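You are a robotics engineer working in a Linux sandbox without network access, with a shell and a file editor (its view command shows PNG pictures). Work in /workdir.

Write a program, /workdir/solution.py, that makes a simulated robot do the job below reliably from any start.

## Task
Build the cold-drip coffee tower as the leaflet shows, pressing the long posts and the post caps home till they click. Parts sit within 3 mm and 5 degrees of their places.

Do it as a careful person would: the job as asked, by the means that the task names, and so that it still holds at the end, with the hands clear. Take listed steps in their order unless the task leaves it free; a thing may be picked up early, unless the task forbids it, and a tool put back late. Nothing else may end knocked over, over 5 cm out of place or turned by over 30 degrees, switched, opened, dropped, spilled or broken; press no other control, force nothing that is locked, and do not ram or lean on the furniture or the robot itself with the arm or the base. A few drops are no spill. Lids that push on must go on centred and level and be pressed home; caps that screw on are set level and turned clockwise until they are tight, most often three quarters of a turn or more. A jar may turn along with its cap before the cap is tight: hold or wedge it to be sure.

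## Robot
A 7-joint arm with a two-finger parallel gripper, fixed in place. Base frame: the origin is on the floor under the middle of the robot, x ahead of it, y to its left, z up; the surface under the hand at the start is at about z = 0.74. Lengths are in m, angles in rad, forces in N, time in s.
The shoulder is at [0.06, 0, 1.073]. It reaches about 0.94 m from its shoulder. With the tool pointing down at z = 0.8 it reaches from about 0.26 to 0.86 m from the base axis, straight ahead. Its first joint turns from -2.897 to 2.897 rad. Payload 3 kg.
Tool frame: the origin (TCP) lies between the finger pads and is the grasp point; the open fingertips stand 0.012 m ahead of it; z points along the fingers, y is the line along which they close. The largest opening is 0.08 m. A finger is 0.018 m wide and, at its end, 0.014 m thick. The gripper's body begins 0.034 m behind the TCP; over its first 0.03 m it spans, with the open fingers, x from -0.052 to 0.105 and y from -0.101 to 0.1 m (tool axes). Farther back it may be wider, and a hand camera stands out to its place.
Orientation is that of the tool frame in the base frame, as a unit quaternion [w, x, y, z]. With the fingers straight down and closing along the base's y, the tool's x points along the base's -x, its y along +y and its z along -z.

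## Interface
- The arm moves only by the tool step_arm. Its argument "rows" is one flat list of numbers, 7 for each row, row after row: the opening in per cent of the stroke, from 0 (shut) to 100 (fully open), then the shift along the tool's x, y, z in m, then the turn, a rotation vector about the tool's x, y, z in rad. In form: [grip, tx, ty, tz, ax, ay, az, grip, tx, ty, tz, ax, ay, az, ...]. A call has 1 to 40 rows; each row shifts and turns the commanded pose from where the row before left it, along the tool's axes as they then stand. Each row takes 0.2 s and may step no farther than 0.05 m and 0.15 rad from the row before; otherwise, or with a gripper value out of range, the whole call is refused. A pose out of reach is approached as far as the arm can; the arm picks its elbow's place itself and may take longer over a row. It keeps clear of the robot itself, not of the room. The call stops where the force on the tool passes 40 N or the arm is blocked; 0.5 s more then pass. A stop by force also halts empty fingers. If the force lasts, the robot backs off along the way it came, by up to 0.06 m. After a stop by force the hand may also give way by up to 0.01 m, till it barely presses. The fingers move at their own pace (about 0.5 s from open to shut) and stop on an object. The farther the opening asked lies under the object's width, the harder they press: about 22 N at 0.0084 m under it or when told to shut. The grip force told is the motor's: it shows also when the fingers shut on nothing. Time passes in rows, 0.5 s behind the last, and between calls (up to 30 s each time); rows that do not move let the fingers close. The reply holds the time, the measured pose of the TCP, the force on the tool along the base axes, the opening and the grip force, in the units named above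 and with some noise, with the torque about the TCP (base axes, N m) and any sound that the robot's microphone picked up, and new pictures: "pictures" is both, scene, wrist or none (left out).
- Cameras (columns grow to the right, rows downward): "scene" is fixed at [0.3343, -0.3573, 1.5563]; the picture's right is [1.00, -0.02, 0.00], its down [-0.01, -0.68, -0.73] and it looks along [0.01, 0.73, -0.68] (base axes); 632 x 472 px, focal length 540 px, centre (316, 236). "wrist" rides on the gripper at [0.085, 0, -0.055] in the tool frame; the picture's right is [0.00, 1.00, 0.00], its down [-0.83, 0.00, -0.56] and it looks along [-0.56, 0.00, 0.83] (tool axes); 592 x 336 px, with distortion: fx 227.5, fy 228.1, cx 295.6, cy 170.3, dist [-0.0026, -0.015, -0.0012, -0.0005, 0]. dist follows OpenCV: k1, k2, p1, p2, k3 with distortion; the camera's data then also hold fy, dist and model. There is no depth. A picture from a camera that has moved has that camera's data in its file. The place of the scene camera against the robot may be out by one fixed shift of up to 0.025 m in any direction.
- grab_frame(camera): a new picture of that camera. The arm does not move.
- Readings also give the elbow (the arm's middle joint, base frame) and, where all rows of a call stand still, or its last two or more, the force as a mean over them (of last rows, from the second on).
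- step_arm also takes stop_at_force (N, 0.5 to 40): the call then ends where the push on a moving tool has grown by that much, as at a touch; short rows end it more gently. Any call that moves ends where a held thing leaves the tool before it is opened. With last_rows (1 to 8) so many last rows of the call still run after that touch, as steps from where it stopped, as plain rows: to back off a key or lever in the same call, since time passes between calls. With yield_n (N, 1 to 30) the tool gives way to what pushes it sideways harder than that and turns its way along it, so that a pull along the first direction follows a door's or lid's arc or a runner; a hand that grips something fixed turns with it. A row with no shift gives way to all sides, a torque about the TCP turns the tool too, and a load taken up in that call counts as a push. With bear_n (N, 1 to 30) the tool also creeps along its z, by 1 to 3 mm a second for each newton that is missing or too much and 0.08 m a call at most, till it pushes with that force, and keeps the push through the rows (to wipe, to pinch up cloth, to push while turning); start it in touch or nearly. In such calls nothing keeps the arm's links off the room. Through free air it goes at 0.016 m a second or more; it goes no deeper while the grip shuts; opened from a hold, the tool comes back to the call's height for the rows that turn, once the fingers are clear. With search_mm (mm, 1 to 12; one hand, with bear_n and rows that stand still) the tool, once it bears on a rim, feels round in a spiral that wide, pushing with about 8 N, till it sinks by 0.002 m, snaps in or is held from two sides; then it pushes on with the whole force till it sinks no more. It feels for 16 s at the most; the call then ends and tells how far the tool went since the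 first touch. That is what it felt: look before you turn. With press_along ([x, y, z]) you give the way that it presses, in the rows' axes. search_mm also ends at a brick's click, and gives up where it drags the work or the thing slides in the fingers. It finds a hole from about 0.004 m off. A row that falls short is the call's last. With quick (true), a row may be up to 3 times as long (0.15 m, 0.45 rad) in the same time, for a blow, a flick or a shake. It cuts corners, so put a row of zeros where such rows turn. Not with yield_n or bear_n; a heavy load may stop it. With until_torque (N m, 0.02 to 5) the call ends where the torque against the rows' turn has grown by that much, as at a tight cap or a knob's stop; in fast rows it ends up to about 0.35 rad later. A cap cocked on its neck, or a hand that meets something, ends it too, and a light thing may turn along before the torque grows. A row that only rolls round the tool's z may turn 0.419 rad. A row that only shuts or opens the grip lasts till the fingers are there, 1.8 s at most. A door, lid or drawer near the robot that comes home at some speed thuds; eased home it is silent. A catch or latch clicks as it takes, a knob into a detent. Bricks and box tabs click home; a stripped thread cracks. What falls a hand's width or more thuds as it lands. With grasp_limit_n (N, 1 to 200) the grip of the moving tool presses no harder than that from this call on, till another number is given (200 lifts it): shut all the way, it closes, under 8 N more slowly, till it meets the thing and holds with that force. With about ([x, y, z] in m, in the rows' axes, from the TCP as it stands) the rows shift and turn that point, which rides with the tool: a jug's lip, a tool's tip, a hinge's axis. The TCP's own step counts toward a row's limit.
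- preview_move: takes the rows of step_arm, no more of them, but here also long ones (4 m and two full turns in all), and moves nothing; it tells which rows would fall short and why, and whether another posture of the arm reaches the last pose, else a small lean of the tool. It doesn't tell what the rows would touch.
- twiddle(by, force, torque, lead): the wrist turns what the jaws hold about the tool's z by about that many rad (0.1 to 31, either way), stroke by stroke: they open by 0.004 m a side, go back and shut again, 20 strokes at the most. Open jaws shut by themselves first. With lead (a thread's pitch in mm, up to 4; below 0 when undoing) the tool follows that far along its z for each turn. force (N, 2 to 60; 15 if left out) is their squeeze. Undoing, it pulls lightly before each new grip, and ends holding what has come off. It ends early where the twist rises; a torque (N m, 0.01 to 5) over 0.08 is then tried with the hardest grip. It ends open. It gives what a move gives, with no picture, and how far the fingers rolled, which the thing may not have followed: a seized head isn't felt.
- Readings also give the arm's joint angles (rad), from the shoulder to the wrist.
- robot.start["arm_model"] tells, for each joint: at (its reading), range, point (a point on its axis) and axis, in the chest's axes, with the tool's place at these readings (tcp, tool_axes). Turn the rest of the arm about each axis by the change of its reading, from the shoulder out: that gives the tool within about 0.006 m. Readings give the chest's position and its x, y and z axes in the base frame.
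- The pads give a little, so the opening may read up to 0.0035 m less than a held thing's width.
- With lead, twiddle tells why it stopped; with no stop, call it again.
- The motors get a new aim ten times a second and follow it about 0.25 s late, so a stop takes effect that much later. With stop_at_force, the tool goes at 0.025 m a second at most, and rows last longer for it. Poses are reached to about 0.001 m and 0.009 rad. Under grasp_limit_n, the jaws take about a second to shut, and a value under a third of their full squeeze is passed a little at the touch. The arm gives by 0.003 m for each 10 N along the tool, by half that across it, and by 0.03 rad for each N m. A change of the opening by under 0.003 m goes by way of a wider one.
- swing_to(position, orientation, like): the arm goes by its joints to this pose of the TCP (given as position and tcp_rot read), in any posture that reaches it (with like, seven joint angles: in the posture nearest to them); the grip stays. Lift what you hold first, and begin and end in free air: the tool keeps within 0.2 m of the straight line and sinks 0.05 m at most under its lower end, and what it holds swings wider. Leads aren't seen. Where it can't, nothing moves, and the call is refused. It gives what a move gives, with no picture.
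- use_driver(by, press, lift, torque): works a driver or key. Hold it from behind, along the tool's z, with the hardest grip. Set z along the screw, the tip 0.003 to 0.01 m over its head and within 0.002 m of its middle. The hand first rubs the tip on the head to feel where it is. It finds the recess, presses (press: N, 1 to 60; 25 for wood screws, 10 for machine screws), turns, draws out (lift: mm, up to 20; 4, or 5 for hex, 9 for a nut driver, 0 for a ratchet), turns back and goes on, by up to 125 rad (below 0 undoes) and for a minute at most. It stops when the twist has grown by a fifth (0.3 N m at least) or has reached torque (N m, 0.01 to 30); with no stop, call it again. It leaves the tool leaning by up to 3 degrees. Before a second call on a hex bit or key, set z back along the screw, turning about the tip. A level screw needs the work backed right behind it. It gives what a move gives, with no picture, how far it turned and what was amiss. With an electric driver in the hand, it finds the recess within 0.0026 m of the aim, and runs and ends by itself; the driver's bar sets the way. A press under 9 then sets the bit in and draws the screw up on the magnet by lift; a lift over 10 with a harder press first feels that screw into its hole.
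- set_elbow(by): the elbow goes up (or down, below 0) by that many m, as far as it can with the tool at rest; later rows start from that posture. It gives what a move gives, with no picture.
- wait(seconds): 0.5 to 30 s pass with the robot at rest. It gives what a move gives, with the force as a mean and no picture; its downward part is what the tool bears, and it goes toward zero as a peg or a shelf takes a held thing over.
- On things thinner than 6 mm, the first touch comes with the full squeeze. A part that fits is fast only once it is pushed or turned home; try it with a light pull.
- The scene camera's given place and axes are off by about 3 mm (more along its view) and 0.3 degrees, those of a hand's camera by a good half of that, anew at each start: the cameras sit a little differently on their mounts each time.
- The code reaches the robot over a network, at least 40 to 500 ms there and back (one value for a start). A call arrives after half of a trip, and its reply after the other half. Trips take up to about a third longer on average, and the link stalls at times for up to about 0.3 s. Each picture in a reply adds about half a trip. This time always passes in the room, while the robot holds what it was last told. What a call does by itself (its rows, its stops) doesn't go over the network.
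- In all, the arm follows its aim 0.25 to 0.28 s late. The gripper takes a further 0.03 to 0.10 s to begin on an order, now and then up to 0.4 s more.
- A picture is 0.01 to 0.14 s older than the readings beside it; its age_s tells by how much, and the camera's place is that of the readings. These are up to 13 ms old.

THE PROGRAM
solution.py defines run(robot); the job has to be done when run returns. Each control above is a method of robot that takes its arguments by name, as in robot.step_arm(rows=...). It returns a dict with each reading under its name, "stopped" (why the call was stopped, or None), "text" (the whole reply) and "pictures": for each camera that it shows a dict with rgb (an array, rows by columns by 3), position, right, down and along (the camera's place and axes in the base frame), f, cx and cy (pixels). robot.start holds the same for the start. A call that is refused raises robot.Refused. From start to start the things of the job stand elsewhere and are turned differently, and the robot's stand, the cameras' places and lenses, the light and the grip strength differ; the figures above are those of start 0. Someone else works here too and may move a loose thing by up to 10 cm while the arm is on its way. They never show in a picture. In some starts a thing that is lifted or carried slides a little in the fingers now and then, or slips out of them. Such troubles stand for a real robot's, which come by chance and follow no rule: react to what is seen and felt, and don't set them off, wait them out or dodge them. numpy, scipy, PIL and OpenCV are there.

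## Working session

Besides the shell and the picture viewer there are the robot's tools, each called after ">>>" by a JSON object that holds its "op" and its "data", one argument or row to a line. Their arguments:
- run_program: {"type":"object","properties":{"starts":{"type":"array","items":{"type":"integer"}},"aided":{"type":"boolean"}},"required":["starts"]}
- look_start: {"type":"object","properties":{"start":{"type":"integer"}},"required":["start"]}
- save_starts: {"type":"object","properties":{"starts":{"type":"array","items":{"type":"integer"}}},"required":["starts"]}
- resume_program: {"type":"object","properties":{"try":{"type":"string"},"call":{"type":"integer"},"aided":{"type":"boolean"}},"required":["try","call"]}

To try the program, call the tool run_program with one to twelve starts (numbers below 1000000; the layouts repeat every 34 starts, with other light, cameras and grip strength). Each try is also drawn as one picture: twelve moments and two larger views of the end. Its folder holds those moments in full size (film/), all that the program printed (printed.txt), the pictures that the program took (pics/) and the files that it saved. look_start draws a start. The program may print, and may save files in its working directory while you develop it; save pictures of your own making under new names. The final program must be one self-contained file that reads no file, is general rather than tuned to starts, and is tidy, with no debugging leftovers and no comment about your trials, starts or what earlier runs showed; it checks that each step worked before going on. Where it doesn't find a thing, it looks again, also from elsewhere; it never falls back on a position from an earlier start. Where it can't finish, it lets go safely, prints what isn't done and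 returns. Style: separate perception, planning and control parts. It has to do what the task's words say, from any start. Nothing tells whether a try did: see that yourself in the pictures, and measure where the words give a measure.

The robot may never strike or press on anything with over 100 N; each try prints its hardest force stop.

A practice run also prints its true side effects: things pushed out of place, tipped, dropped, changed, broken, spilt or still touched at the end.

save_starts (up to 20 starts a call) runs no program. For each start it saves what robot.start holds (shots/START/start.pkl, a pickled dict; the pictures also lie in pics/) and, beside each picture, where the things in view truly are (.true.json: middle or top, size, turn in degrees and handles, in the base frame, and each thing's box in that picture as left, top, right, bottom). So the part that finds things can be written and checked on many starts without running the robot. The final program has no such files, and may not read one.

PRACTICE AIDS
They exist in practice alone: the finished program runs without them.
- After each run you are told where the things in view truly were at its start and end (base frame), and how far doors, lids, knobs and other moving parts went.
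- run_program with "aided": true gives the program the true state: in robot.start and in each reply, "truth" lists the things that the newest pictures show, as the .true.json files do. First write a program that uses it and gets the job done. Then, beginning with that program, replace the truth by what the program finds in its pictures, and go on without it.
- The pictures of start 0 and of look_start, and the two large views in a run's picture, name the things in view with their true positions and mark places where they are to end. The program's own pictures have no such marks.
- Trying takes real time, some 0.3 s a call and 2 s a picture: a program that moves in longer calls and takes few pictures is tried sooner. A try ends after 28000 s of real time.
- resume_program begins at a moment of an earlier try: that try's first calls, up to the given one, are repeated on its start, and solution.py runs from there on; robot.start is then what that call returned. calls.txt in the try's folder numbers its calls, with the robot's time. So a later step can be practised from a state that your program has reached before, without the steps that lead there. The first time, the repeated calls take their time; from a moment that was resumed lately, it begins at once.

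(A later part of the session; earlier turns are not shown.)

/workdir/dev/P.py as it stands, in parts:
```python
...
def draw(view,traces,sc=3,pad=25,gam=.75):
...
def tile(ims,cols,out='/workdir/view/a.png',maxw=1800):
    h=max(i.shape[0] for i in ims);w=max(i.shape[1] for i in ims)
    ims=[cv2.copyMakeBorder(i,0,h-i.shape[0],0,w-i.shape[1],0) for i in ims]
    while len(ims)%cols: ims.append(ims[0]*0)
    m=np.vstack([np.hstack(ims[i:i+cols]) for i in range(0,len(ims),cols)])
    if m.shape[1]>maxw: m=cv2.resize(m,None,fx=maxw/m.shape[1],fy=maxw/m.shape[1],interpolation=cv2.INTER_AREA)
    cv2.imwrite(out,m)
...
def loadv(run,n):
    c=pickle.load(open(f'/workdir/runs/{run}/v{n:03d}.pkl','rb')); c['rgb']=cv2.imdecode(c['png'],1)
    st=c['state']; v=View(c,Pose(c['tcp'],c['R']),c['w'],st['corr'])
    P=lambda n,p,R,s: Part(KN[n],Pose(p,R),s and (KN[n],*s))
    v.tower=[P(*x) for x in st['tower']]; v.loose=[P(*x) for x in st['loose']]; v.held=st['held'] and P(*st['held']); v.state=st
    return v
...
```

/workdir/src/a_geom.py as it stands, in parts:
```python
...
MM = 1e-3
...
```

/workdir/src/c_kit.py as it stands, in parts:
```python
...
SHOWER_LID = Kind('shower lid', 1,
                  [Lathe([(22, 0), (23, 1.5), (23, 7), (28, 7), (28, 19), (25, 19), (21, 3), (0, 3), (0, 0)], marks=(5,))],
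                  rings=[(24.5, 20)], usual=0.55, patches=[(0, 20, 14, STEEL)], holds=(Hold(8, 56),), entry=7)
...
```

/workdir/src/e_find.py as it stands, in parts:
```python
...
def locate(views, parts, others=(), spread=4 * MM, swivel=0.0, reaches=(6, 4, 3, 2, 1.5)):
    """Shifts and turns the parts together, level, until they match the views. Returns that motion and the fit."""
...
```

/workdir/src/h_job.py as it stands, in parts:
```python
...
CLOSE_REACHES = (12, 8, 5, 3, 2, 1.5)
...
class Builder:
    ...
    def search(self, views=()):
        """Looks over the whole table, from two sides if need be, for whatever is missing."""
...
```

>>> {"op": "run_program", "data": {
  "starts": [121,89,90,91,92,93,94,95,96,97,98,99]
}}

```text
start 121: the program ran to its end; ended at 1127 s after 444 calls; force stops 0; side effects: none; picture: runs/034_start121/film.png
truly, at the start (base frame, m): tower base middle [0.545, -0.055, 0.751], turned 134.0 degrees; short post middle [0.472, -0.231, 0.822], turned -87.0 degrees; short post middle [0.476, -0.287, 0.822], turned -87.0 degrees; short post middle [0.479, -0.343, 0.822], turned -87.0 degrees; round shelf middle [0.57, 0.181, 0.746], turned -100.0 degrees; round shelf middle [0.478, 0.442, 0.746], turned -92.0 degrees; glass carafe middle [0.355, -0.244, 0.792], turned 137.0 degrees; funnel lid middle [0.298, -0.049, 0.75], turned -154.0 degrees; grounds cylinder middle [0.682, -0.311, 0.777], turned 7.0 degrees; filter disc middle [0.352, 0.11, 0.769], turned 110.0 degrees; shower lid middle [0.381, -0.007, 0.749], turned 1.0 degrees; water flask middle [0.352, -0.418, 0.792], turned 147.0 degrees; flask lid middle [0.638, 0.391, 0.75], turned 120.0 degrees; valve needle middle [0.482, -0.396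, 0.807], turned -87.0 degrees; long post middle [0.529, -0.245, 0.839], turned -87.0 degrees; post cap middle [0.335, 0.2, 0.751], turned -27.0 degrees
truly, at the end (base frame, m): tower base middle [0.545, -0.055, 0.751], turned 134.0 degrees; short post middle [0.53, 0.009, 0.989], turned -16.0 degrees; short post middle [0.497, -0.101, 0.989], turned 24.0 degrees; round shelf middle [0.545, -0.055, 0.918], turned -106.0 degrees; round shelf middle [0.546, -0.055, 1.035], turned -106.0 degrees; glass carafe middle [0.544, -0.055, 0.809], turned 151.0 degrees; grounds cylinder middle [0.544, -0.056, 0.944], turned 51.0 degrees; filter disc middle [0.544, -0.055, 0.943], turned 83.0 degrees; water flask middle [0.547, -0.055, 1.078], turned 175.0 degrees; flask lid middle [0.546, -0.054, 1.132], turned 103.0 degrees; valve needle middle [0.546, -0.054, 1.098], turned -46.0 degrees; long post middle [0.529, 0.009, 0.844], turned -26.0 degrees; post cap middle [0.609, -0.074, 1.052], turned -33.0 degrees; post cap middle [0.497, -0.101, 1.052], turned 170.0 degrees; long post middle [0.497, -0.101, 0.844], turned -26.0 degrees; post cap middle [0.53, 0.009, 1.052], turned 171.0 degrees
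The tower is built.

start 89: the program ran to its end; ended at 1103 s after 446 calls; force stops 0; side effects: none; picture: runs/034_start89/film.png
truly, at the start (base frame, m): tower base middle [0.76, 0.011, 0.751], turned -176.0 degrees; short post middle [0.794, -0.136, 0.822], turned -80.0 degrees; short post middle [0.803, -0.191, 0.822], turned -80.0 degrees; short post middle [0.813, -0.247, 0.822], turned -80.0 degrees; round shelf middle [0.735, 0.216, 0.746], turned -85.0 degrees; round shelf middle [0.588, 0.481, 0.746], turned 175.0 degrees; glass carafe middle [0.549, -0.178, 0.792], turned 21.0 degrees; funnel lid middle [0.578, 0.236, 0.75], turned 162.0 degrees; grounds cylinder middle [0.536, -0.352, 0.777], turned 88.0 degrees; filter disc middle [0.562, -0.049, 0.769], turned -168.0 degrees; shower lid middle [0.486, 0.159, 0.749], turned 153.0 degrees; water flask middle [0.601, -0.474, 0.792], turned -65.0 degrees; flask lid middle [0.75, 0.401, 0.75], turned -131.0 degrees; valve needle middle [0.821, -0.299, 0.807], turned -80.0 degrees; long post middle [0.852, -0.145, 0.839], turned -80.0 degrees; post cap middle [0.588, 0.096, 0.751], turned 112.0 degrees
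truly, at the end (base frame, m): tower base middle [0.76, 0.011, 0.751], turned -176.0 degrees; short post middle [0.701, 0.04, 0.989], turned -146.0 degrees; short post middle [0.814, 0.047, 0.989], turned -6.0 degrees; short post middle [0.765, -0.055, 0.989], turned -5.0 degrees; round shelf middle [0.759, 0.011, 0.918], turned -176.0 degrees; round shelf middle [0.76, 0.01, 1.035], turned -176.0 degrees; glass carafe middle [0.76, 0.01, 0.809], turned 76.0 degrees; funnel lid middle [0.76, 0.011, 0.864], turned 56.0 degrees; grounds cylinder middle [0.759, 0.01, 0.944], turned 124.0 degrees; filter disc middle [0.76, 0.009, 0.943], turned -157.0 degrees; shower lid middle [0.759, 0.01, 0.984], turned 138.0 degrees; water flask middle [0.76, 0.011, 1.078], turned -21.0 degrees; flask lid middle [0.76, 0.01, 1.132], turned -156.0 degrees; valve needle middle [0.761, 0.01, 1.098], turned -52.0 degrees; long post middle [0.701, 0.04, 0.844], turned -26.0 degrees; post cap middle [0.765, -0.055, 1.052], turned 116.0 degrees
Setback: the part slipped out of the fingers.
The tower is built.

start 90: the program ran to its end; ended at 1045 s after 455 calls; force stops 0; side effects: none; picture: runs/034_start90/film.png
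truly, at the start (base frame, m): tower base middle [0.337, 0.46, 0.751], turned -140.0 degrees; short post middle [0.496, 0.372, 0.822], turned -23.0 degrees; short post middle [0.547, 0.351, 0.822], turned -23.0 degrees; short post middle [0.599, 0.329, 0.822], turned -23.0 degrees; round shelf middle [0.223, 0.668, 0.746], turned -55.0 degrees; round shelf middle [-0.018, 0.761, 0.746], turned -135.0 degrees; glass carafe middle [0.465, 0.275, 0.792], turned 38.0 degrees; funnel lid middle [0.189, 0.355, 0.75], turned -36.0 degrees; grounds cylinder middle [0.39, 0.173, 0.777], turned 66.0 degrees; filter disc middle [0.156, 0.456, 0.769], turned -137.0 degrees; shower lid middle [0.097, 0.588, 0.749], turned -50.0 degrees; water flask middle [0.512, 0.136, 0.792], turned -45.0 degrees; flask lid middle [0.107, 0.847, 0.75], turned 98.0 degrees; valve needle middle [0.648, 0.308, 0.807], turned -23.0 degrees; long post middle [0.534, 0.417, 0.839], turned -23.0 degrees; post cap middle [0.012, 0.533, 0.751], turned -75.0 degrees
truly, at the end (base frame, m): tower base middle [0.337, 0.46, 0.751], turned -140.0 degrees; short post middle [0.272, 0.449, 0.989], turned -101.0 degrees; short post middle [0.379, 0.409, 0.989], turned 30.0 degrees; round shelf middle [0.337, 0.46, 0.918], turned -20.0 degrees; round shelf middle [0.337, 0.46, 1.035], turned -140.0 degrees; glass carafe middle [0.337, 0.46, 0.809], turned 58.0 degrees; grounds cylinder middle [0.337, 0.46, 0.944], turned 86.0 degrees; filter disc middle [0.336, 0.458, 0.943], turned -107.0 degrees; water flask middle [0.337, 0.461, 1.078], turned -5.0 degrees; flask lid middle [0.336, 0.46, 1.132], turned 89.0 degrees; valve needle middle [0.336, 0.459, 1.098], turned 10.0 degrees; long post middle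 [0.272, 0.449, 0.844], turned 30.0 degrees; post cap middle [0.379, 0.409, 1.052], turned -134.0 degrees; post cap middle [0.272, 0.448, 1.052], turned -107.0 degrees; long post middle [0.379, 0.41, 0.844], turned -20.0 degrees; post cap middle [0.359, 0.522, 1.052], turned 24.0 degrees
The tower is built.

start 91: the program ran to its end; ended at 1118 s after 477 calls; force stops 0; side effects: none; picture: runs/034_start91/film.png
truly, at the start (base frame, m): tower base middle [0.433, 0.387, 0.751], turned -40.0 degrees; short post middle [0.555, 0.324, 0.822], turned -44.0 degrees; short post middle [0.595, 0.285, 0.822], turned -44.0 degrees; short post middle [0.635, 0.245, 0.822], turned -44.0 degrees; round shelf middle [0.314, 0.548, 0.746], turned -41.0 degrees; round shelf middle [0.09, 0.64, 0.746], turned 72.0 degrees; glass carafe middle [0.416, 0.181, 0.792], turned 130.0 degrees; funnel lid middle [0.217, 0.343, 0.75], turned -74.0 degrees; grounds cylinder middle [0.72, 0.476, 0.777], turned 118.0 degrees; filter disc middle [0.547, 0.514, 0.769], turned 121.0 degrees; shower lid middle [0.125, 0.433, 0.749], turned -144.0 degrees; water flask middle [0.673, 0.015, 0.792], turned -109.0 degrees; flask lid middle [0.24, 0.732, 0.75], turned 151.0 degrees; valve needle middle [0.672, 0.208, 0.807], turned -44.0 degrees; long post middle [0.607, 0.351, 0.839], turned -44.0 degrees; post cap middle [0.304, 0.305, 0.751], turned -92.0 degrees
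truly, at the end (base frame, m): tower base middle [0.433, 0.387, 0.751], turned -40.0 degrees; short post middle [0.368, 0.398, 0.989], turned 60.0 degrees; short post middle [0.455, 0.325, 0.989], turned 10.0 degrees; round shelf middle [0.434, 0.386, 0.918], turned 80.0 degrees; round shelf middle [0.433, 0.386, 1.035], turned 80.0 degrees; glass carafe middle [0.432, 0.386, 0.809], turned 150.0 degrees; grounds cylinder middle [0.433, 0.386, 0.944], turned 128.0 degrees; filter disc middle [0.432, 0.384, 0.943], turned 82.0 degrees; water flask middle [0.434, 0.386, 1.078], turned -59.0 degrees; flask lid middle [0.432, 0.386, 1.132], turned 132.0 degrees; valve needle middle [0.432, 0.386, 1.098], turned -10.0 degrees; long post middle [0.368, 0.398, 0.844], turned 20.0 degrees; post cap middle [0.475, 0.437, 1.052], turned -63.0 degrees; long post middle [0.476, 0.437, 0.844], turned 19.0 degrees; post cap middle [0.368, 0.398, 1.052], turned -150.0 degrees; long post middle [0.456, 0.325, 0.844], turned -50.0 degrees
The tower is built.

start 92: the program ran to its end; ended at 1415 s after 529 calls; force stops 0; side effects: none; picture: runs/034_start92/film.png
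truly, at the start (base frame, m): tower base middle [0.55, 0.079, 0.751], turned -158.0 degrees; short post middle [0.658, -0.092, 0.822], turned -86.0 degrees; short post middle [0.663, -0.148, 0.822], turned -86.0 degrees; short post middle [0.667, -0.204, 0.822], turned -86.0 degrees; round shelf middle [0.643, 0.371, 0.746], turned -81.0 degrees; round shelf middle [0.437, 0.525, 0.746], turned -86.0 degrees; glass carafe middle [0.511, -0.107, 0.792], turned 91.0 degrees; funnel lid middle [0.366, 0.053, 0.75], turned 3.0 degrees; grounds cylinder middle [0.552, -0.246, 0.777], turned 18.0 degrees; filter disc middle [0.386, 0.19, 0.769], turned -13.0 degrees; shower lid middle [0.46, 0.273, 0.749], turned 63.0 degrees; water flask middle [0.382, -0.357, 0.792], turned 171.0 degrees; flask lid middle [0.662, 0.55, 0.75], turned -133.0 degrees; valve needle middle [0.671, -0.257, 0.807], turned -86.0 degrees; long post middle [0.715, -0.106, 0.839], turned -86.0 degrees; post cap middle [0.426, -0.076, 0.751], turned -31.0 degrees
truly, at the end (base frame, m): tower base middle [0.55, 0.079, 0.751], turned -158.0 degrees; short post middle [0.484, 0.089, 0.989], turned -148.0 degrees; short post middle [0.591, 0.131, 0.989], turned -18.0 degrees; round shelf middle [0.55, 0.079, 0.918], turned -38.0 degrees; round shelf middle [0.549, 0.079, 1.035], turned -158.0 degrees; glass carafe middle [0.548, 0.08, 0.809], turned 13.0 degrees; grounds cylinder middle [0.55, 0.078, 0.944], turned 50.0 degrees; filter disc middle [0.55, 0.078, 0.943], turned -2.0 degrees; water flask middle [0.549, 0.079, 1.078], turned -127.0 degrees; flask lid middle [0.55, 0.08, 1.132], turned -161.0 degrees; valve needle middle [0.55, 0.079, 1.098], turned -47.0 degrees; long post middle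 [0.484, 0.089, 0.844], turned -18.0 degrees; post cap middle [0.591, 0.131, 1.052], turned -27.0 degrees; long post middle [0.591, 0.131, 0.844], turned -39.0 degrees; post cap middle [0.484, 0.089, 1.052], turned -32.0 degrees; post cap middle [0.574, 0.017, 1.052], turned 130.0 degrees
Setback: the arm has no clear way.
The tower is built.

start 93: the program ran to its end; ended at 1608 s after 579 calls; force stops 0; side effects: none; picture: runs/034_start93/film.png
truly, at the start (base frame, m): tower base middle [0.482, 0.396, 0.751], turned 133.0 degrees; short post middle [0.602, 0.314, 0.822], turned -41.0 degrees; short post middle [0.644, 0.277, 0.822], turned -41.0 degrees; short post middle [0.686, 0.24, 0.822], turned -41.0 degrees; round shelf middle [0.275, 0.584, 0.746], turned -40.0 degrees; round shelf middle [0.073, 0.755, 0.746], turned 72.0 degrees; glass carafe middle [0.702, 0.474, 0.792], turned 162.0 degrees; funnel lid middle [0.533, 0.573, 0.75], turned 147.0 degrees; grounds cylinder middle [0.5, 0.179, 0.777], turned 128.0 degrees; filter disc middle [0.327, 0.314, 0.769], turned 122.0 degrees; shower lid middle [0.122, 0.5, 0.749], turned -65.0 degrees; water flask middle [0.686, -0.021, 0.792], turned -47.0 degrees; flask lid middle [0.322, 0.749, 0.75], turned -151.0 degrees; valve needle middle [0.726, 0.205, 0.807], turned -41.0 degrees; long post middle [0.652, 0.344, 0.839], turned -41.0 degrees; post cap middle [0.561, 0.265, 0.751], turned 2.0 degrees
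truly, at the end (base frame, m): tower base middle [0.482, 0.396, 0.751], turned 133.0 degrees; short post middle [0.467, 0.46, 0.989], turned -76.0 degrees; short post middle [0.435, 0.35, 0.989], turned -57.0 degrees; short post middle [0.546, 0.377, 0.989], turned 4.0 degrees; round shelf middle [0.483, 0.395, 0.918], turned -107.0 degrees; round shelf middle [0.483, 0.396, 1.035], turned 14.0 degrees; glass carafe middle [0.482, 0.395, 0.809], turned 106.0 degrees; grounds cylinder middle [0.482, 0.396, 0.944], turned 81.0 degrees; filter disc middle [0.481, 0.397, 0.943], turned 56.0 degrees; shower lid middle [0.482, 0.395, 0.984], turned -82.0 degrees; water flask middle [0.483, 0.396, 1.078], turned -13.0 degrees; flask lid middle [0.481, 0.397, 1.132], turned -159.0 degrees; valve needle middle [0.481, 0.397, 1.098], turned -27.0 degrees; long post middle [0.467, 0.46, 0.844], turned 23.0 degrees; post cap middle [0.467, 0.46, 1.052], turned 106.0 degrees; long post middle [0.546, 0.377, 0.844], turned -27.0 degrees
Setback: the long post does not sit right.
Setback: the shower lid is not where it was.
Setback: the shower lid is not where it was.
Setback: the shower lid is not where it was.
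The tower is built.

start 94: the program ran to its end; ended at 980 s after 427 calls; force stops 0; side effects: none; picture: runs/034_start94/film.png
truly, at the start (base frame, m): tower base middle [0.501, 0.37, 0.751], turned -149.0 degrees; short post middle [0.569, 0.226, 0.822], turned -45.0 degrees; short post middle [0.608, 0.187, 0.822], turned -45.0 degrees; short post middle [0.648, 0.147, 0.822], turned -45.0 degrees; round shelf middle [0.338, 0.532, 0.746], turned -23.0 degrees; round shelf middle [0.006, 0.603, 0.746], turned -70.0 degrees; glass carafe middle [0.477, 0.12, 0.792], turned -20.0 degrees; funnel lid middle [0.319, 0.196, 0.75], turned 136.0 degrees; grounds cylinder middle [0.715, 0.415, 0.777], turned -69.0 degrees; filter disc middle [0.279, 0.365, 0.769], turned -176.0 degrees; shower lid middle [0.135, 0.359, 0.749], turned -97.0 degrees; water flask middle [0.645, -0.098, 0.792], turned 168.0 degrees; flask lid middle [0.217, 0.659, 0.75], turned -115.0 degrees; valve needle middle [0.685, 0.109, 0.807], turned -45.0 degrees; long post middle [0.621, 0.253, 0.839], turned -45.0 degrees; post cap middle [0.364, 0.239, 0.751], turned -69.0 degrees
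truly, at the end (base frame, m): tower base middle [0.501, 0.37, 0.751], turned -149.0 degrees; short post middle [0.533, 0.428, 0.989], turned -119.0 degrees; short post middle [0.434, 0.369, 0.989], turned 21.0 degrees; short post middle [0.535, 0.313, 0.989], turned 21.0 degrees; round shelf middle [0.501, 0.37, 0.918], turned -29.0 degrees; round shelf middle [0.501, 0.37, 1.035], turned -149.0 degrees; glass carafe middle [0.501, 0.37, 0.809], turned 21.0 degrees; funnel lid middle [0.501, 0.37, 0.864], turned -34.0 degrees; grounds cylinder middle [0.502, 0.37, 0.944], turned -78.0 degrees; filter disc middle [0.5, 0.37, 0.943], turned 174.0 degrees; shower lid middle [0.502, 0.37, 0.984], turned -136.0 degrees; water flask middle [0.501, 0.37, 1.078], turned -141.0 degrees; flask lid middle [0.501, 0.369, 1.132], turned -144.0 degrees; valve needle middle [0.501, 0.368, 1.098], turned -11.0 degrees; long post middle [0.435, 0.369, 0.844], turned 11.0 degrees; post cap middle [0.533, 0.428, 1.052], turned -106.0 degrees
Setback: the funnel lid is not where it was.
The tower is built.

start 95: the program ran to its end; ended at 1061 s after 414 calls; force stops 0; side effects: none; picture: runs/034_start95/film.png
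truly, at the start (base frame, m): tower base middle [0.362, 0.494, 0.751], turned 55.0 degrees; short post middle [0.469, 0.387, 0.822], turned -50.0 degrees; short post middle [0.505, 0.344, 0.822], turned -50.0 degrees; short post middle [0.542, 0.302, 0.822], turned -50.0 degrees; round shelf middle [0.181, 0.597, 0.746], turned -45.0 degrees; round shelf middle [-0.036, 0.741, 0.746], turned 98.0 degrees; glass carafe middle [0.408, 0.248, 0.792], turned 145.0 degrees; funnel lid middle [0.058, 0.415, 0.75], turned 56.0 degrees; grounds cylinder middle [0.351, 0.126, 0.777], turned -12.0 degrees; filter disc middle [0.065, 0.525, 0.769], turned -46.0 degrees; shower lid middle [-0.032, 0.51, 0.749], turned -56.0 degrees; water flask middle [0.542, 0.069, 0.792], turned -137.0 degrees; flask lid middle [0.165, 0.804, 0.75], turned 75.0 degrees; valve needle middle [0.576, 0.261, 0.807], turned -50.0 degrees; long post middle [0.524, 0.41, 0.839], turned -50.0 degrees; post cap middle [0.224, 0.417, 0.751], turned -2.0 degrees
truly, at the end (base frame, m): tower base middle [0.362, 0.494, 0.751], turned 55.0 degrees; short post middle [0.308, 0.532, 0.989], turned -85.0 degrees; short post middle [0.422, 0.522, 0.989], turned -115.0 degrees; short post middle [0.356, 0.428, 0.989], turned 46.0 degrees; round shelf middle [0.362, 0.494, 0.918], turned 175.0 degrees; round shelf middle [0.362, 0.494, 1.035], turned 55.0 degrees; glass carafe middle [0.362, 0.494, 0.809], turned 129.0 degrees; funnel lid middle [0.362, 0.494, 0.864], turned 111.0 degrees; grounds cylinder middle [0.362, 0.493, 0.944], turned 23.0 degrees; filter disc middle [0.36, 0.492, 0.943], turned -88.0 degrees; shower lid middle [0.362, 0.493, 0.984], turned -102.0 degrees; water flask middle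 [0.363, 0.495, 1.078], turned -94.0 degrees; flask lid middle [0.362, 0.494, 1.132], turned 72.0 degrees; valve needle middle [0.362, 0.495, 1.098], turned -25.0 degrees; long post middle [0.308, 0.533, 0.844], turned -95.0 degrees; post cap middle [0.422, 0.522, 1.052], turned -17.0 degrees
The tower is built.

start 96: the program ran to its end; ended at 1075 s after 446 calls; force stops 1, the hardest at 40 N; side effects: none; picture: runs/034_start96/film.png
truly, at the start (base frame, m): tower base middle [0.421, 0.294, 0.751], turned -34.0 degrees; short post middle [0.602, 0.194, 0.822], turned -13.0 degrees; short post middle [0.657, 0.181, 0.822], turned -13.0 degrees; short post middle [0.711, 0.169, 0.822], turned -13.0 degrees; round shelf middle [0.326, 0.515, 0.746], turned 40.0 degrees; round shelf middle [0.018, 0.583, 0.746], turned -146.0 degrees; glass carafe middle [0.598, 0.402, 0.792], turned -31.0 degrees; funnel lid middle [0.458, 0.099, 0.75], turned -129.0 degrees; grounds cylinder middle [0.547, 0.015, 0.777], turned 152.0 degrees; filter disc middle [0.23, 0.328, 0.769], turned -131.0 degrees; shower lid middle [0.117, 0.35, 0.749], turned -55.0 degrees; water flask middle [0.667, -0.087, 0.792], turned -13.0 degrees; flask lid middle [0.226, 0.673, 0.75], turned 37.0 degrees; valve needle middle [0.763, 0.157, 0.807], turned -13.0 degrees; long post middle [0.632, 0.244, 0.839], turned -13.0 degrees; post cap middle [0.251, 0.199, 0.751], turned -8.0 degrees
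truly, at the end (base frame, m): tower base middle [0.421, 0.294, 0.751], turned -34.0 degrees; short post middle [0.354, 0.298, 0.989], turned 27.0 degrees; short post middle [0.449, 0.234, 0.989], turned 95.0 degrees; round shelf middle [0.421, 0.294, 0.918], turned 86.0 degrees; round shelf middle [0.42, 0.294, 1.035], turned -154.0 degrees; glass carafe middle [0.419, 0.294, 0.809], turned -25.0 degrees; grounds cylinder middle [0.421, 0.294, 0.944], turned -132.0 degrees; filter disc middle [0.421, 0.294, 0.943], turned -86.0 degrees; water flask middle [0.42, 0.294, 1.078], turned 35.0 degrees; flask lid middle [0.42, 0.293, 1.132], turned 13.0 degrees; valve needle middle [0.419, 0.293, 1.098], turned 46.0 degrees; long post middle [0.355, 0.298, 0.844], turned 15.0 degrees; post cap middle [0.457, 0.348, 1.052], turned -42.0 degrees; post cap middle [0.354, 0.298, 1.052], turned 86.0 degrees; long post middle [0.449, 0.234, 0.844], turned -14.0 degrees; post cap middle [0.449, 0.234, 1.052], turned -139.0 degrees
Setback: the arm was stopped (stopped in row 2: the force on the tool passed its limit at 40 N (the readings are from after the stop); the commanded pose is now the measured one).
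The tower is built.

start 97: the program ran to its end; ended at 1121 s after 505 calls; force stops 0; side effects: none; picture: runs/034_start97/film.png
truly, at the start (base frame, m): tower base middle [0.365, 0.358, 0.751], turned -46.0 degrees; short post middle [0.604, 0.3, 0.822], turned -9.0 degrees; short post middle [0.659, 0.291, 0.822], turned -9.0 degrees; short post middle [0.715, 0.283, 0.822], turned -9.0 degrees; round shelf middle [0.241, 0.545, 0.746], turned 52.0 degrees; round shelf middle [-0.009, 0.661, 0.746], turned -180.0 degrees; glass carafe middle [0.307, 0.191, 0.792], turned -170.0 degrees; funnel lid middle [0.201, 0.379, 0.75], turned -47.0 degrees; grounds cylinder middle [0.576, 0.161, 0.777], turned -48.0 degrees; filter disc middle [0.232, 0.307, 0.769], turned -113.0 degrees; shower lid middle [0.028, 0.453, 0.749], turned 161.0 degrees; water flask middle [0.452, -0.003, 0.792], turned 76.0 degrees; flask lid middle [0.149, 0.767, 0.75], turned -104.0 degrees; valve needle middle [0.767, 0.274, 0.807], turned -9.0 degrees; long post middle [0.631, 0.352, 0.839], turned -9.0 degrees; post cap middle [0.482, 0.47, 0.751], turned -21.0 degrees
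truly, at the end (base frame, m): tower base middle [0.365, 0.358, 0.751], turned -46.0 degrees; short post middle [0.302, 0.376, 0.989], turned 44.0 degrees; short post middle [0.381, 0.294, 0.989], turned 3.0 degrees; short post middle [0.413, 0.404, 0.989], turned 44.0 degrees; round shelf middle [0.366, 0.358, 0.918], turned -46.0 degrees; round shelf middle [0.365, 0.358, 1.035], turned -166.0 degrees; glass carafe middle [0.365, 0.358, 0.809], turned -166.0 degrees; grounds cylinder middle [0.365, 0.357, 0.944], turned -25.0 degrees; filter disc middle [0.365, 0.357, 0.943], turned -80.0 degrees; water flask middle [0.364, 0.357, 1.078], turned 129.0 degrees; flask lid middle [0.363, 0.357, 1.132], turned -111.0 degrees; valve needle middle [0.363, 0.357, 1.098], turned 22.0 degrees; long post middle [0.302, 0.376, 0.844], turned 23.0 degrees; post cap middle [0.302, 0.376, 1.052], turned 83.0 degrees; long post middle [0.381, 0.294, 0.844], turned -26.0 degrees; post cap middle [0.381, 0.294, 1.052], turned 81.0 degrees
Setback: the shower lid is not where it was.
The tower is built.

start 98: the program ran to its end; ended at 501 s after 222 calls; force stops 0; side effects: none; picture: runs/034_start98/film.png
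truly, at the start (base frame, m): tower base middle [0.372, 0.354, 0.751], turned -51.0 degrees; short post middle [0.53, 0.296, 0.822], turned -36.0 degrees; short post middle [0.575, 0.263, 0.822], turned -36.0 degrees; short post middle [0.621, 0.23, 0.822], turned -36.0 degrees; round shelf middle [0.258, 0.555, 0.746], turned -45.0 degrees; round shelf middle [-0.009, 0.593, 0.746], turned 148.0 degrees; glass carafe middle [0.41, 0.163, 0.792], turned -45.0 degrees; funnel lid middle [0.441, 0.499, 0.75], turned -134.0 degrees; grounds cylinder middle [0.53, 0.076, 0.777], turned -91.0 degrees; filter disc middle [0.247, 0.197, 0.769], turned -126.0 degrees; shower lid middle [0.057, 0.422, 0.749], turned -65.0 degrees; water flask middle [0.646, -0.076, 0.792], turned -94.0 degrees; flask lid middle [0.158, 0.707, 0.75], turned -69.0 degrees; valve needle middle [0.664, 0.199, 0.807], turned -36.0 degrees; long post middle [0.578, 0.33, 0.839], turned -36.0 degrees; post cap middle [0.337, 0.205, 0.751], turned -102.0 degrees
truly, at the end (base frame, m): tower base middle [0.372, 0.354, 0.751], turned -51.0 degrees; short post middle [0.53, 0.296, 0.822], turned -36.0 degrees; short post middle [0.575, 0.263, 0.822], turned -36.0 degrees; short post middle [0.621, 0.23, 0.822], turned -36.0 degrees; round shelf middle [0.373, 0.354, 0.918], turned -50.0 degrees; round shelf middle [-0.009, 0.593, 0.746], turned 148.0 degrees; glass carafe middle [0.372, 0.354, 0.809], turned -55.0 degrees; grounds cylinder middle [0.373, 0.354, 0.944], turned -32.0 degrees; filter disc middle [0.246, 0.196, 0.769], turned -126.0 degrees; shower lid middle [0.057, 0.422, 0.749], turned -65.0 degrees; water flask middle [0.646, -0.076, 0.792], turned -94.0 degrees; flask lid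 middle [0.158, 0.707, 0.75], turned -69.0 degrees; valve needle middle [0.664, 0.199, 0.807], turned -36.0 degrees; long post middle [0.311, 0.377, 0.844], turned 29.0 degrees; post cap middle [0.337, 0.205, 0.751], turned -102.0 degrees; long post middle [0.383, 0.289, 0.844], turned 49.0 degrees
Setback: the arm has no clear way.
EXCEPTION

start 99: the program ran to its end; ended at 987 s after 415 calls; force stops 0; side effects: none; picture: runs/034_start99/film.png
truly, at the start (base frame, m): tower base middle [0.519, 0.358, 0.751], turned -46.0 degrees; short post middle [0.61, 0.264, 0.822], turned -41.0 degrees; short post middle [0.652, 0.228, 0.822], turned -41.0 degrees; short post middle [0.694, 0.191, 0.822], turned -41.0 degrees; round shelf middle [0.364, 0.59, 0.746], turned -45.0 degrees; round shelf middle [0.111, 0.676, 0.746], turned -89.0 degrees; glass carafe middle [0.418, 0.239, 0.792], turned 29.0 degrees; funnel lid middle [0.297, 0.422, 0.75], turned 136.0 degrees; grounds cylinder middle [0.912, 0.215, 0.777], turned 21.0 degrees; filter disc middle [0.244, 0.47, 0.769], turned -42.0 degrees; shower lid middle [0.152, 0.414, 0.749], turned 141.0 degrees; water flask middle [0.646, 0.019, 0.792], turned -126.0 degrees; flask lid middle [0.286, 0.811, 0.75], turned -167.0 degrees; valve needle middle [0.734, 0.156, 0.807], turned -41.0 degrees; long post middle [0.66, 0.295, 0.839], turned -41.0 degrees; post cap middle [0.297, 0.296, 0.751], turned -108.0 degrees
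truly, at the end (base frame, m): tower base middle [0.519, 0.359, 0.751], turned -46.0 degrees; short post middle [0.455, 0.378, 0.989], turned 74.0 degrees; short post middle [0.566, 0.404, 0.989], turned -116.0 degrees; short post middle [0.534, 0.294, 0.989], turned 4.0 degrees; round shelf middle [0.519, 0.359, 0.918], turned -46.0 degrees; round shelf middle [0.518, 0.359, 1.035], turned -47.0 degrees; glass carafe middle [0.518, 0.358, 0.809], turned 43.0 degrees; grounds cylinder middle [0.519, 0.359, 0.944], turned -5.0 degrees; filter disc middle [0.518, 0.359, 0.943], turned -78.0 degrees; water flask middle [0.519, 0.358, 1.078], turned -91.0 degrees; flask lid middle [0.519, 0.359, 1.132], turned 157.0 degrees; valve needle middle [0.518, 0.359, 1.098], turned -17.0 degrees; long post middle [0.455, 0.377, 0.844], turned 13.0 degrees; post cap middle [0.455, 0.378, 1.052], turned -154.0 degrees; long post middle [0.567, 0.404, 0.844], turned 14.0 degrees; post cap middle [0.566, 0.404, 1.052], turned 118.0 degrees
The tower is built.
```

```bash
cd /workdir; tail -32 runs/034_start98/log.txt | cut -c1-220; for s in 92 93 96 97 89; do echo == $s; grep -n -B7 -A3 "TROUBLE" runs/034_start$s/log.txt | cut -c1-250 | grep -v "settle\|feel 0 mm"| head -42; done
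```

```text
Traceback (most recent call last):
  File "solution.py", line 2354, in run
    try: _run(robot)
         ~~~~^^^^^^^
  File "solution.py", line 2279, in run
    stage()
    ~~~~~^^
  File "solution.py", line 2248, in build
    self.review(place)
    ~~~~~~~~~~~^^^^^^^
  File "solution.py", line 1973, in review
    self.find_standing(views, place, 0.25)
    ~~~~~~~~~~~~~~~~~~^^^^^^^^^^^^^^^^^^^^
  File "solution.py", line 1951, in find_standing
    for part in self.bench.take_in(Chart(views, middle, half)):
                ~~~~~~~~~~~~~~~~~~^^^^^^^^^^^^^^^^^^^^^^^^^^^^
  File "solution.py", line 2294, in g
    r = f(*a, **k); after(r, *a, **k); return r
  File "solution.py", line 1026, in take_in
    found = identify(chart, [kind for kind in self.missing() if not kind.raised], self.parts)
  File "solution.py", line 751, in identify
    for point, score in chart.guesses(kind, wanted.count(kind) + 8):
                        ~~~~~~~~~~~~~^^^^^^^^^^^^^^^^^^^^^^^^^^^^^^
  File "solution.py", line 663, in guesses
    shape = np.mean([self.roundness(radius, height) for radius, height in kind.rings], 0)
                     ~~~~~~~~~~~~~~^^^^^^^^^^^^^^^^
  File "solution.py", line 632, in roundness
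    agreement = cv2.filter2D(edges[0], -1, turned.real.copy()) + cv2.filter2D(edges[1], -1, turned.imag.copy())
                             ~~~~~^^^
TypeError: 'int' object is not subscriptable

END cpu 60 s, t 501, calls 223, tower 8, clicks 2
== 92
92-    v41 locate tower5 [-0.2 -0.4 -0.4] sup 0.76 n 707
93-TAKE funnel lid call 161 t 439 at [366.7  54.5   0. ] lean 0 pitch 0->0 turn 20->162 hold 9 skew 0 cost 18.1 goal [548.9  81.2 115.7] lean 0
94-    v42 locate funnel lid [-0.5  0.3 -0. ] sup 1.00 n 135
96-    v43 inhand firm [-0.5  1.6  0.1 -0.9  0.9 -0. ] foot [-0.4  1.6 -0.1] sup 0.95 n 120 w 53.6
97-    v43 inhand loose [-1.   1.3  0.7 -3.8  3.  -0. ] foot [ 0.3  1.6 -0.7] sup 0.95 n 121 w 53.6
99:  TROUBLE ('the arm has no clear way',) call 169
101-    v44 inhand firm [ 0.1  0.1  0.1 -1.7  0.5 -0. ] foot [-0.1  0.  -0.1] sup 1.00 n 119 w 53.6
102-    v44 inhand loose [-0.5 -0.2  0.7 -4.6  2.7  0. ] foot [ 0.7  0.  -0.7] sup 1.00 n 121 w 53.6
== 93
47-    v32 SLIDE [-0.9  0.  22.6]
48-    feel -1 mm 3.5 N free F [-0.3 -0.4  0.3] w 8.7 foot [432.2 349.8  26.3]
50-    feel -37 mm 3.5 N touch F [0.1 0.7 0.1] w 8.7 foot [431.1 349.7  17.8]
51-    feel -29 mm 8.0 N touch F [-0.3 -0.4  1.7] w 8.7 foot [431.6 350.5  17.8]
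52-    v33 SLIDE [-0.1  0.   2.4]
53-    v34 locate long post [-0.1  0.8 -0. ] sup 0.26 n 66
54:  TROUBLE ('the long post does not sit right',) call 111
56-  follow_tower True [480.8 396.1   0. ]
57-  CHECK views [35, 36, 37] at [430.9 348.3 264. ] missing ['long post']
--
187-    feel -52 mm 3.5 N free F [-0.2 -0.6 -0.8] w 12.8 foot [480.9 396.5 194.1]
188-    feel -2 mm 8.0 N free F [-0.3 -0.1 -0.6] w 12.8 foot [481.  396.5 191.6]
189-      HEARD  snap net 3 call 309 F [-0.  -0.1  0.1] z 254.4
190-    v80 locate filter disc [-2.   1.3  0. ] sup 0.73 n 83
191-    v80 locate tower9 [-0.2  0.1 -1.3] sup 0.82 n 700
192-TAKE shower lid call 311 t 843 at [121.  501.6   0. ] lean 0 pitch 0->0 turn -3->-50 hold 8 skew 0 cost 2.3 goal [481.2 396.1 236. ] lean 0
193-    v81 locate shower lid [-1.2 -1.4  0. ] sup 0.44 n 250
194:  TROUBLE ('the shower lid is not where it was',) call 315
196-  CHECK views [82, 83, 84] at [122.2 503.2  43.4] missing ['shower lid']
197-  take_in 3 views; missing []
198-  ASTRAY shower lid views [85, 86, 87, 83, 82] -> shower lid [120.6 499.6  -3. ] lean 5 to 90
199-TAKE shower lid call 327 t 910 at [118.6 501.2   0. ] lean 0 pitch 0->0 turn 57->-50 hold 8 skew 0 cost 2.5 goal [481.2 396.1 236. ] lean 0
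200-    v88 locate shower lid [-2.3  1.6 -0. ] sup 0.36 n 245
201:  TROUBLE ('the shower lid is not where it was',) call 330
203-  CHECK views [89, 90, 91] at [120.7 503.6  44.2] missing ['shower lid']
204-  take_in 3 views; missing []
205-  ASTRAY shower lid views [92, 93, 94, 89, 90] -> shower lid [122.3 504.5  26.2] lean 165 to -115
206-    preview True
207-TAKE shower lid call 343 t 974 at [122.3 504.5  26.2] lean 165 pitch 21->-54 turn -18->107 hold 8 skew 0 cost 33.5 goal [209.5 515.   28. ] lean 90
208-    v95 locate shower lid [ -1.    2.2 -10.6] sup 0.24 n 185
209:  TROUBLE ('the shower lid is not where it was',) call 346
211-  CHECK views [96, 97, 98] at [124.4 506.5  58.1] missing ['shower lid']
212-  take_in 3 views; missing []
== 96
63-    feel -8 mm 8.0 N free F [-0.2 -0.4  0. ] w 9.4 foot [448.5 234.5  12.3]
64-    v34 locate long post [ 0.   0.4 -0. ] sup 0.83 n 66
65-    v34 locate tower4 [ 0.1  0.3 -0.5] sup 0.88 n 368
66-  PRESS long post [450.  234.  198.5] (14, 22, 30)
68-    feel -18 mm 14.0 N touch F [-0.2 -0.2  0.8] w 0.0 tip [450.6 235.5 198.2]
69-      STOP call 128 ['position: [0.4495, 0.2346, 0.9504]', 'contact_force: [-0.3, 0.8, 1.3]', 'grip_width: 0.0', 'gripper_force: 0.2', 'joint angles: [0.539, -0.091, 0.002, 2.525, 0.0, 0.702, 0.192]', "joints allow a turn about the tool's z of: [1
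70:  TROUBLE ('the arm was stopped (stopped in row 2: the force on the tool passed its limit at 40 N (the readings are from after the stop); the commanded pose is now the measured one)',) call 128
71-    feel 11 mm 12.0 N free F [ 0.1 -0.3  0.1] w 0.0 tip [449.5 235.4 209.5]
72-  follow_tower True [421.3 292.9   0. ]
73-  CHECK views [35, 36, 37] at [449.5 234.6 210.4] missing []
== 97
142-    feel -53 mm 3.5 N free F [ 0.  -0.1 -0.7] w 12.8 foot [365.9 357.7 191.5]
143-      HEARD  snap net 3 call 228 F [ 0.  -0.2  0.3] z 254.7
144-    v54 locate filter disc [-0.8 -0.9 -0. ] sup 0.75 n 85
145-    v54 locate tower9 [-0.2  0.2  1. ] sup 0.84 n 672
146-TAKE shower lid call 230 t 502 at [ 28.  453.7   0. ] lean 0 pitch 0->0 turn 26->4 hold 8 skew 0 cost 2.2 goal [365.4 358.  236. ] lean 0
147-    v55 locate shower lid [-1.3  3.7 -0. ] sup 0.40 n 240
148:  TROUBLE ('the shower lid is not where it was',) call 234
150-  CHECK views [56, 57, 58] at [ 31.  454.8  46.7] missing ['shower lid']
151-  take_in 3 views; missing []
== 89
283-    feel -10 mm 3.5 N free F [0.3 0.6 0.2] w 56.7 foot [759.1   9.3 383.8]
284-    v91 locate flask lid [ 0.2 -0.9  0. ] sup 0.90 n 145
285-    v91 locate tower19 [ 0.2 -0.3  3.2] sup 0.68 n 563
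286-TAKE valve needle call 406 t 971 at [ 821.8 -299.8    4. ] lean 0 pitch 10->10 turn 1->3 hold 111 skew 0 cost 5.0 goal [759.9   9.3 296.5] lean 0
287-    v92 locate valve needle [0.4 0.6 0. ] sup 0.80 n 98
289-      STOP call 413 ['position: [0.8231, -0.2982, 0.8985]', 'contact_force: [0.1, -0.2, 0.5]', 'mean force: [-0.06, 0.24, 0.15]', 'grip_width: 0.0', 'gripper_force: 30.0', 'joint angles: [-0.307, 1.021, -0.117, 0.976, 0.122, 0.974, -0.063]', "joi
290:  TROUBLE ('the part slipped out of the fingers',) call 413
292-  CHECK views [93, 94, 95] at [ 823.1 -298.2  158.5] missing ['valve needle']
293-  take_in 3 views; missing ['valve needle']
```

```bash
cd /workdir; grep -n "TAKE\|TROUBLE\|CHECK" runs/034_start98/log.txt | tail -4; sed -n 50,80p runs/034_start96/log.txt | cut -c1-200; sed -n 36,75p runs/034_start93/log.txt | cut -c1-200; grep "HEARD" runs/034_start96/log.txt | cut -c1-100
```

```text
116:TAKE grounds cylinder call 188 t 426 at [532.5  76.1   0. ] lean 0 pitch 0->0 turn 1->21 hold 58 skew 0 cost 0.3 goal [374.8 354.5 168. ] lean 0
130:TAKE filter disc call 205 t 462 at [249.2 197.6   0. ] lean 0 pitch -10->-10 turn -6->1 hold 51 skew 0 cost 3.6 goal [374.3 354.2 192. ] lean 0
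137:  TROUBLE ('the arm has no clear way',) call 214
144:  CHECK views [] at [250.5 197.6  93.3] missing ['filter disc']
    feel -19 mm 14.0 N touch F [ 0.  -0.1  0.6] w 0.0 tip [458.6 347.5 198.2]
TAKE long post call 105 t 263 at [749.5 216.6   5. ] lean 0 pitch 0->0 turn 10->-5 hold 165 skew 0 cost 1.3 goal [449.8 233.6  12.5] lean 0
    v31 locate long post [ 0.4  0.6 -0. ] sup 0.97 n 87
    settle 0.5/3
    v32 inhand firm [ 1.1 -0.1  0.1 -4.5 -2.3 -0. ] foot [-0.5 -1.7 -0.1] sup 0.97 n 79 w 9.4
    v32 inhand loose [  0.3  -0.7   0.8 -21.8  18.3  -0. ] foot [ 5.2 -1.6 -0.8] sup 0.84 n 81 w 9.4
    feel 0 mm 8.0 N free F [-0.1 -0.   0.2] w 9.4 foot [750.5 217.6  35.4]
    v33 inhand firm [-0.6 -0.1 -0.   1.4  1.4 -0. ] foot [0.6 0.6 0. ] sup 0.90 n 79 w 9.4
    v33 inhand loose [-0.4  0.  -0.2  1.   2.3  0. ] foot [0.5 0.7 0.2] sup 0.90 n 79 w 9.4
    v33 locate tower3 [ 0.3  0.1 -1.7] sup 0.94 n 306
    feel -17 mm 3.5 N free F [0.6 0.4 0.2] w 9.4 foot [449.6 235.   25.7]
    settle 0.6/7
    feel -13 mm 3.5 N touch F [ 0.7 -0.7  0.1] w 9.4 foot [449.  234.4  20.7]
    feel -8 mm 8.0 N free F [-0.2 -0.4  0. ] w 9.4 foot [448.5 234.5  12.3]
    v34 locate long post [ 0.   0.4 -0. ] sup 0.83 n 66
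    v34 locate tower4 [ 0.1  0.3 -0.5] sup 0.88 n 368
  PRESS long post [450.  234.  198.5] (14, 22, 30)
    settle 1.5/6 0.7/6
    feel -18 mm 14.0 N touch F [-0.2 -0.2  0.8] w 0.0 tip [450.6 235.5 198.2]
      STOP call 128 ['position: [0.4495, 0.2346, 0.9504]', 'contact_force: [-0.3, 0.8, 1.3]', 'grip_width: 0.0', 'gripper_force: 0.2', 'joint angles: [0.539, -0.091, 0.002, 2.525, 0.0, 0.702, 0.192]',
  TROUBLE ('the arm was stopped (stopped in row 2: the force on the tool passed its limit at 40 N (the readings are from after the stop); the commanded pose is now the measured one)',) call 128
    feel 11 mm 12.0 N free F [ 0.1 -0.3  0.1] w 0.0 tip [449.5 235.4 209.5]
  follow_tower True [421.3 292.9   0. ]
  CHECK views [35, 36, 37] at [449.5 234.6 210.4] missing []
  take_in 3 views; missing []
  PRESS long post [450.1 233.6 198.5] [3.5]
    settle 0.8/6
      HEARD  snap net 3 call 139 F [-0.5 -0.1  1.1] z 210.2
    feel -19 mm 3.5 N touch F [-0.5 -0.1  1.1] w 0.0 tip [449.7 234.1 198.2]
TAKE glass carafe call 140 t 343 at [598.2 401.7   0. ] lean 0 pitch 0->0 turn 13->17 hold 91 skew 0 cost 21.9 goal [421.3 292.9  18.7] lean 0
    v38 locate glass carafe [-0.  -0.3 -0. ] sup 0.83 n 219
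    v28 inhand loose [-0.2  0.7  0.7 -5.1 -4.1  0. ] foot [-0.3 -0.4 -0.7] sup 0.96 n 82 w 9.4
    feel 0 mm 8.0 N free F [-0.2  0.1  0. ] w 9.4 foot [696.5 306.1  35.1]
    v29 inhand firm [-0.2  1.1  0.  -0.8  1.6  0. ] foot [-0.   1.1 -0. ] sup 0.89 n 85 w 9.4
    v29 inhand loose [-0.5  0.9  0.3 -0.8  0.9  0. ] foot [ 0.2  1.  -0.3] sup 0.88 n 85 w 9.4
    v29 locate tower2 [-0.2 -0.3  0.3] sup 0.93 n 305
    feel -17 mm 3.5 N touch F [-0.1  0.5  0.3] w 8.7 foot [432.7 350.8  42.6]
    v31 SLIDE [-0.  -0.   2.2]
    v31 inhand firm [ 0.2  0.2  0.   2.9  1.6 -0. ] foot [-0.3  0.7 -0. ] sup 0.57 n 80 w 8.7
    v31 inhand loose [ -0.   -0.6   0.4  32.1 -31.6  -0. ] foot [-7.5  1.6 -0.7] sup 0.79 n 76 w 8.7
    v31 locate tower2 [ 0.1 -0.1 -0.6] sup 0.94 n 306
    feel -15 mm 3.5 N touch F [-0.2  0.4  1.1] w 8.7 foot [433.4 351.   40.4]
    v32 SLIDE [-0.9  0.  22.6]
    feel -1 mm 3.5 N free F [-0.3 -0.4  0.3] w 8.7 foot [432.2 349.8  26.3]
    settle 0.5/2 0.7/4 0.8/4 0.2/9 0.8/7 0.7/5 0.7/5
    feel -37 mm 3.5 N touch F [0.1 0.7 0.1] w 8.7 foot [431.1 349.7  17.8]
    feel -29 mm 8.0 N touch F [-0.3 -0.4  1.7] w 8.7 foot [431.6 350.5  17.8]
    v33 SLIDE [-0.1  0.   2.4]
    v34 locate long post [-0.1  0.8 -0. ] sup 0.26 n 66
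  TROUBLE ('the long post does not sit right',) call 111
    feel 0 mm 12.0 N free F [-0.  -0.1 -0.3] w 17.7 tip [430.6 347.9 252. ]
  follow_tower True [480.8 396.1   0. ]
  CHECK views [35, 36, 37] at [430.9 348.3 264. ] missing ['long post']
  take_in 3 views; missing ['long post']
  ASTRAY long post views [35, 36, 37] -> long post [435.  358.8  35.9] lean 99 to -134
  ASTRAY long post views [38, 39, 40, 36, 37] -> long post [435.2 358.7  35.7] lean 99 to -134
  ADD long post [435.2 358.7  35.7] lean 99 to -134
TAKE long post call 123 t 353 at [435.2 358.7  35.7] lean 99 pitch -1->-10 turn 3->48 hold 165 skew 0 cost 5.9 goal [123.8 612.8  10. ] lean 90
    v41 locate long post [ 1.1 -0.2 -7.7] sup 0.80 n 107
    settle 0.5/9 1.1/3 1.1/3 0.8/3
    v42 inhand firm [ 0.2  2.1 -0.1 -1.  -0.5 -0. ] foot [ 0.2  1.2 -1.5] sup 0.89 n 18 w 9.0
    v42 inhand loose [-0.6  1.4 -1.3  2.6 -4.8 -0. ] foot [-1.1  1.3 -1.6] sup 0.89 n 18 w 9.0
    feel 0 mm 8.0 N free F [ 0.2 -0.2 -0.2] w 9.0 foot [434.8 359.5  67.7]
    v43 SLIDE [-0.4  0.   2.1]
    v43 inhand firm [ 0.3 -0.2 -0.   0.2  0.2  0. ] foot [ 0.  -0.3 -0. ] sup 0.39 n 18 w 9.0
    v43 inhand loose [ -2.2  -1.4  -4.7 -16.9  23.9   0. ] foot [-5.6  1.1  6.6] sup 0.96 n 24 w 9.0
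    feel -2 mm 3.5 N free F [-0.7 -0.1 -0.6] w 9.0 foot [122.4 611.9  14.8]
    feel -19 mm 3.5 N touch F [-1.1  0.1  1. ] w 9.0 foot [122.2 612.8   7.2]
  ADD long post [122.2 612.8  10. ] lean 90 to -60
  CHECK views [44, 45, 46] at [169.5 531.   10. ] missing ['round shelf', 'long post']
  take_in 3 views; missing ['long post']
      HEARD  snap net 1 call 77 F [ 0.1 -0.9  3.9] z 210.4
      HEARD  snap net 2 call 104 F [ 0.  -0.1  0.6] z 210.2
      HEARD  snap net 3 call 139 F [-0.5 -0.1  1.1] z 210.2
      HEARD  pop net 2 call 305 F [-0.3 -0.1 -1.5] z 306.1
      HEARD  snap net 3 call 341 F [ 0.9 -0.1 -1.1] z 319.3
      HEARD  snap net 4 call 359 F [-0.1  0.5  1.2] z 317.5
      HEARD  snap, snap net 6 call 379 F [0.1 0.9 0.7] z 329.5
```

```bash
cd /workdir; cat > /tmp/sl.py <<'E'
exec(open('/workdir/dev/P.py').read())
ims=[]
for run,n in (('034_start93',81),('034_start93',88),('034_start97',55),('034_start90',None),('034_start99',None),('034_start95',None)):
    if n is None:
        import re; n=int(re.search(r'v(\d+) locate shower lid',open(f'/workdir/runs/{run}/log.txt').read()).group(1))
    v=loadv(run,n); p=[p for p in v.loose if p.kind is SHOWER_LID][0]
    m,f=locate([v],[p],v.tower+v.loose,4*MM,0,CLOSE_REACHES); print(run,n,f.support,f.x*1e3)
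    ims.append(draw(v,f.traces,4,20))
tile(ims,3)
E
OMP_NUM_THREADS=1 python /tmp/sl.py
```

```text
034_start93 81 0.436 [-1.17 -1.4   0.  ]
034_start93 88 0.3551020408163265 [-2.33  1.64 -0.  ]
034_start97 55 0.4 [-1.3   3.69 -0.  ]
034_start90 55 0.875 [ 0.35  0.55 -0.  ]
034_start99 52 0.4641350210970464 [ 0.36  0.64 -0.  ]
034_start95 52 0.5263157894736842 [-0.83 -1.14 -0.  ]
```

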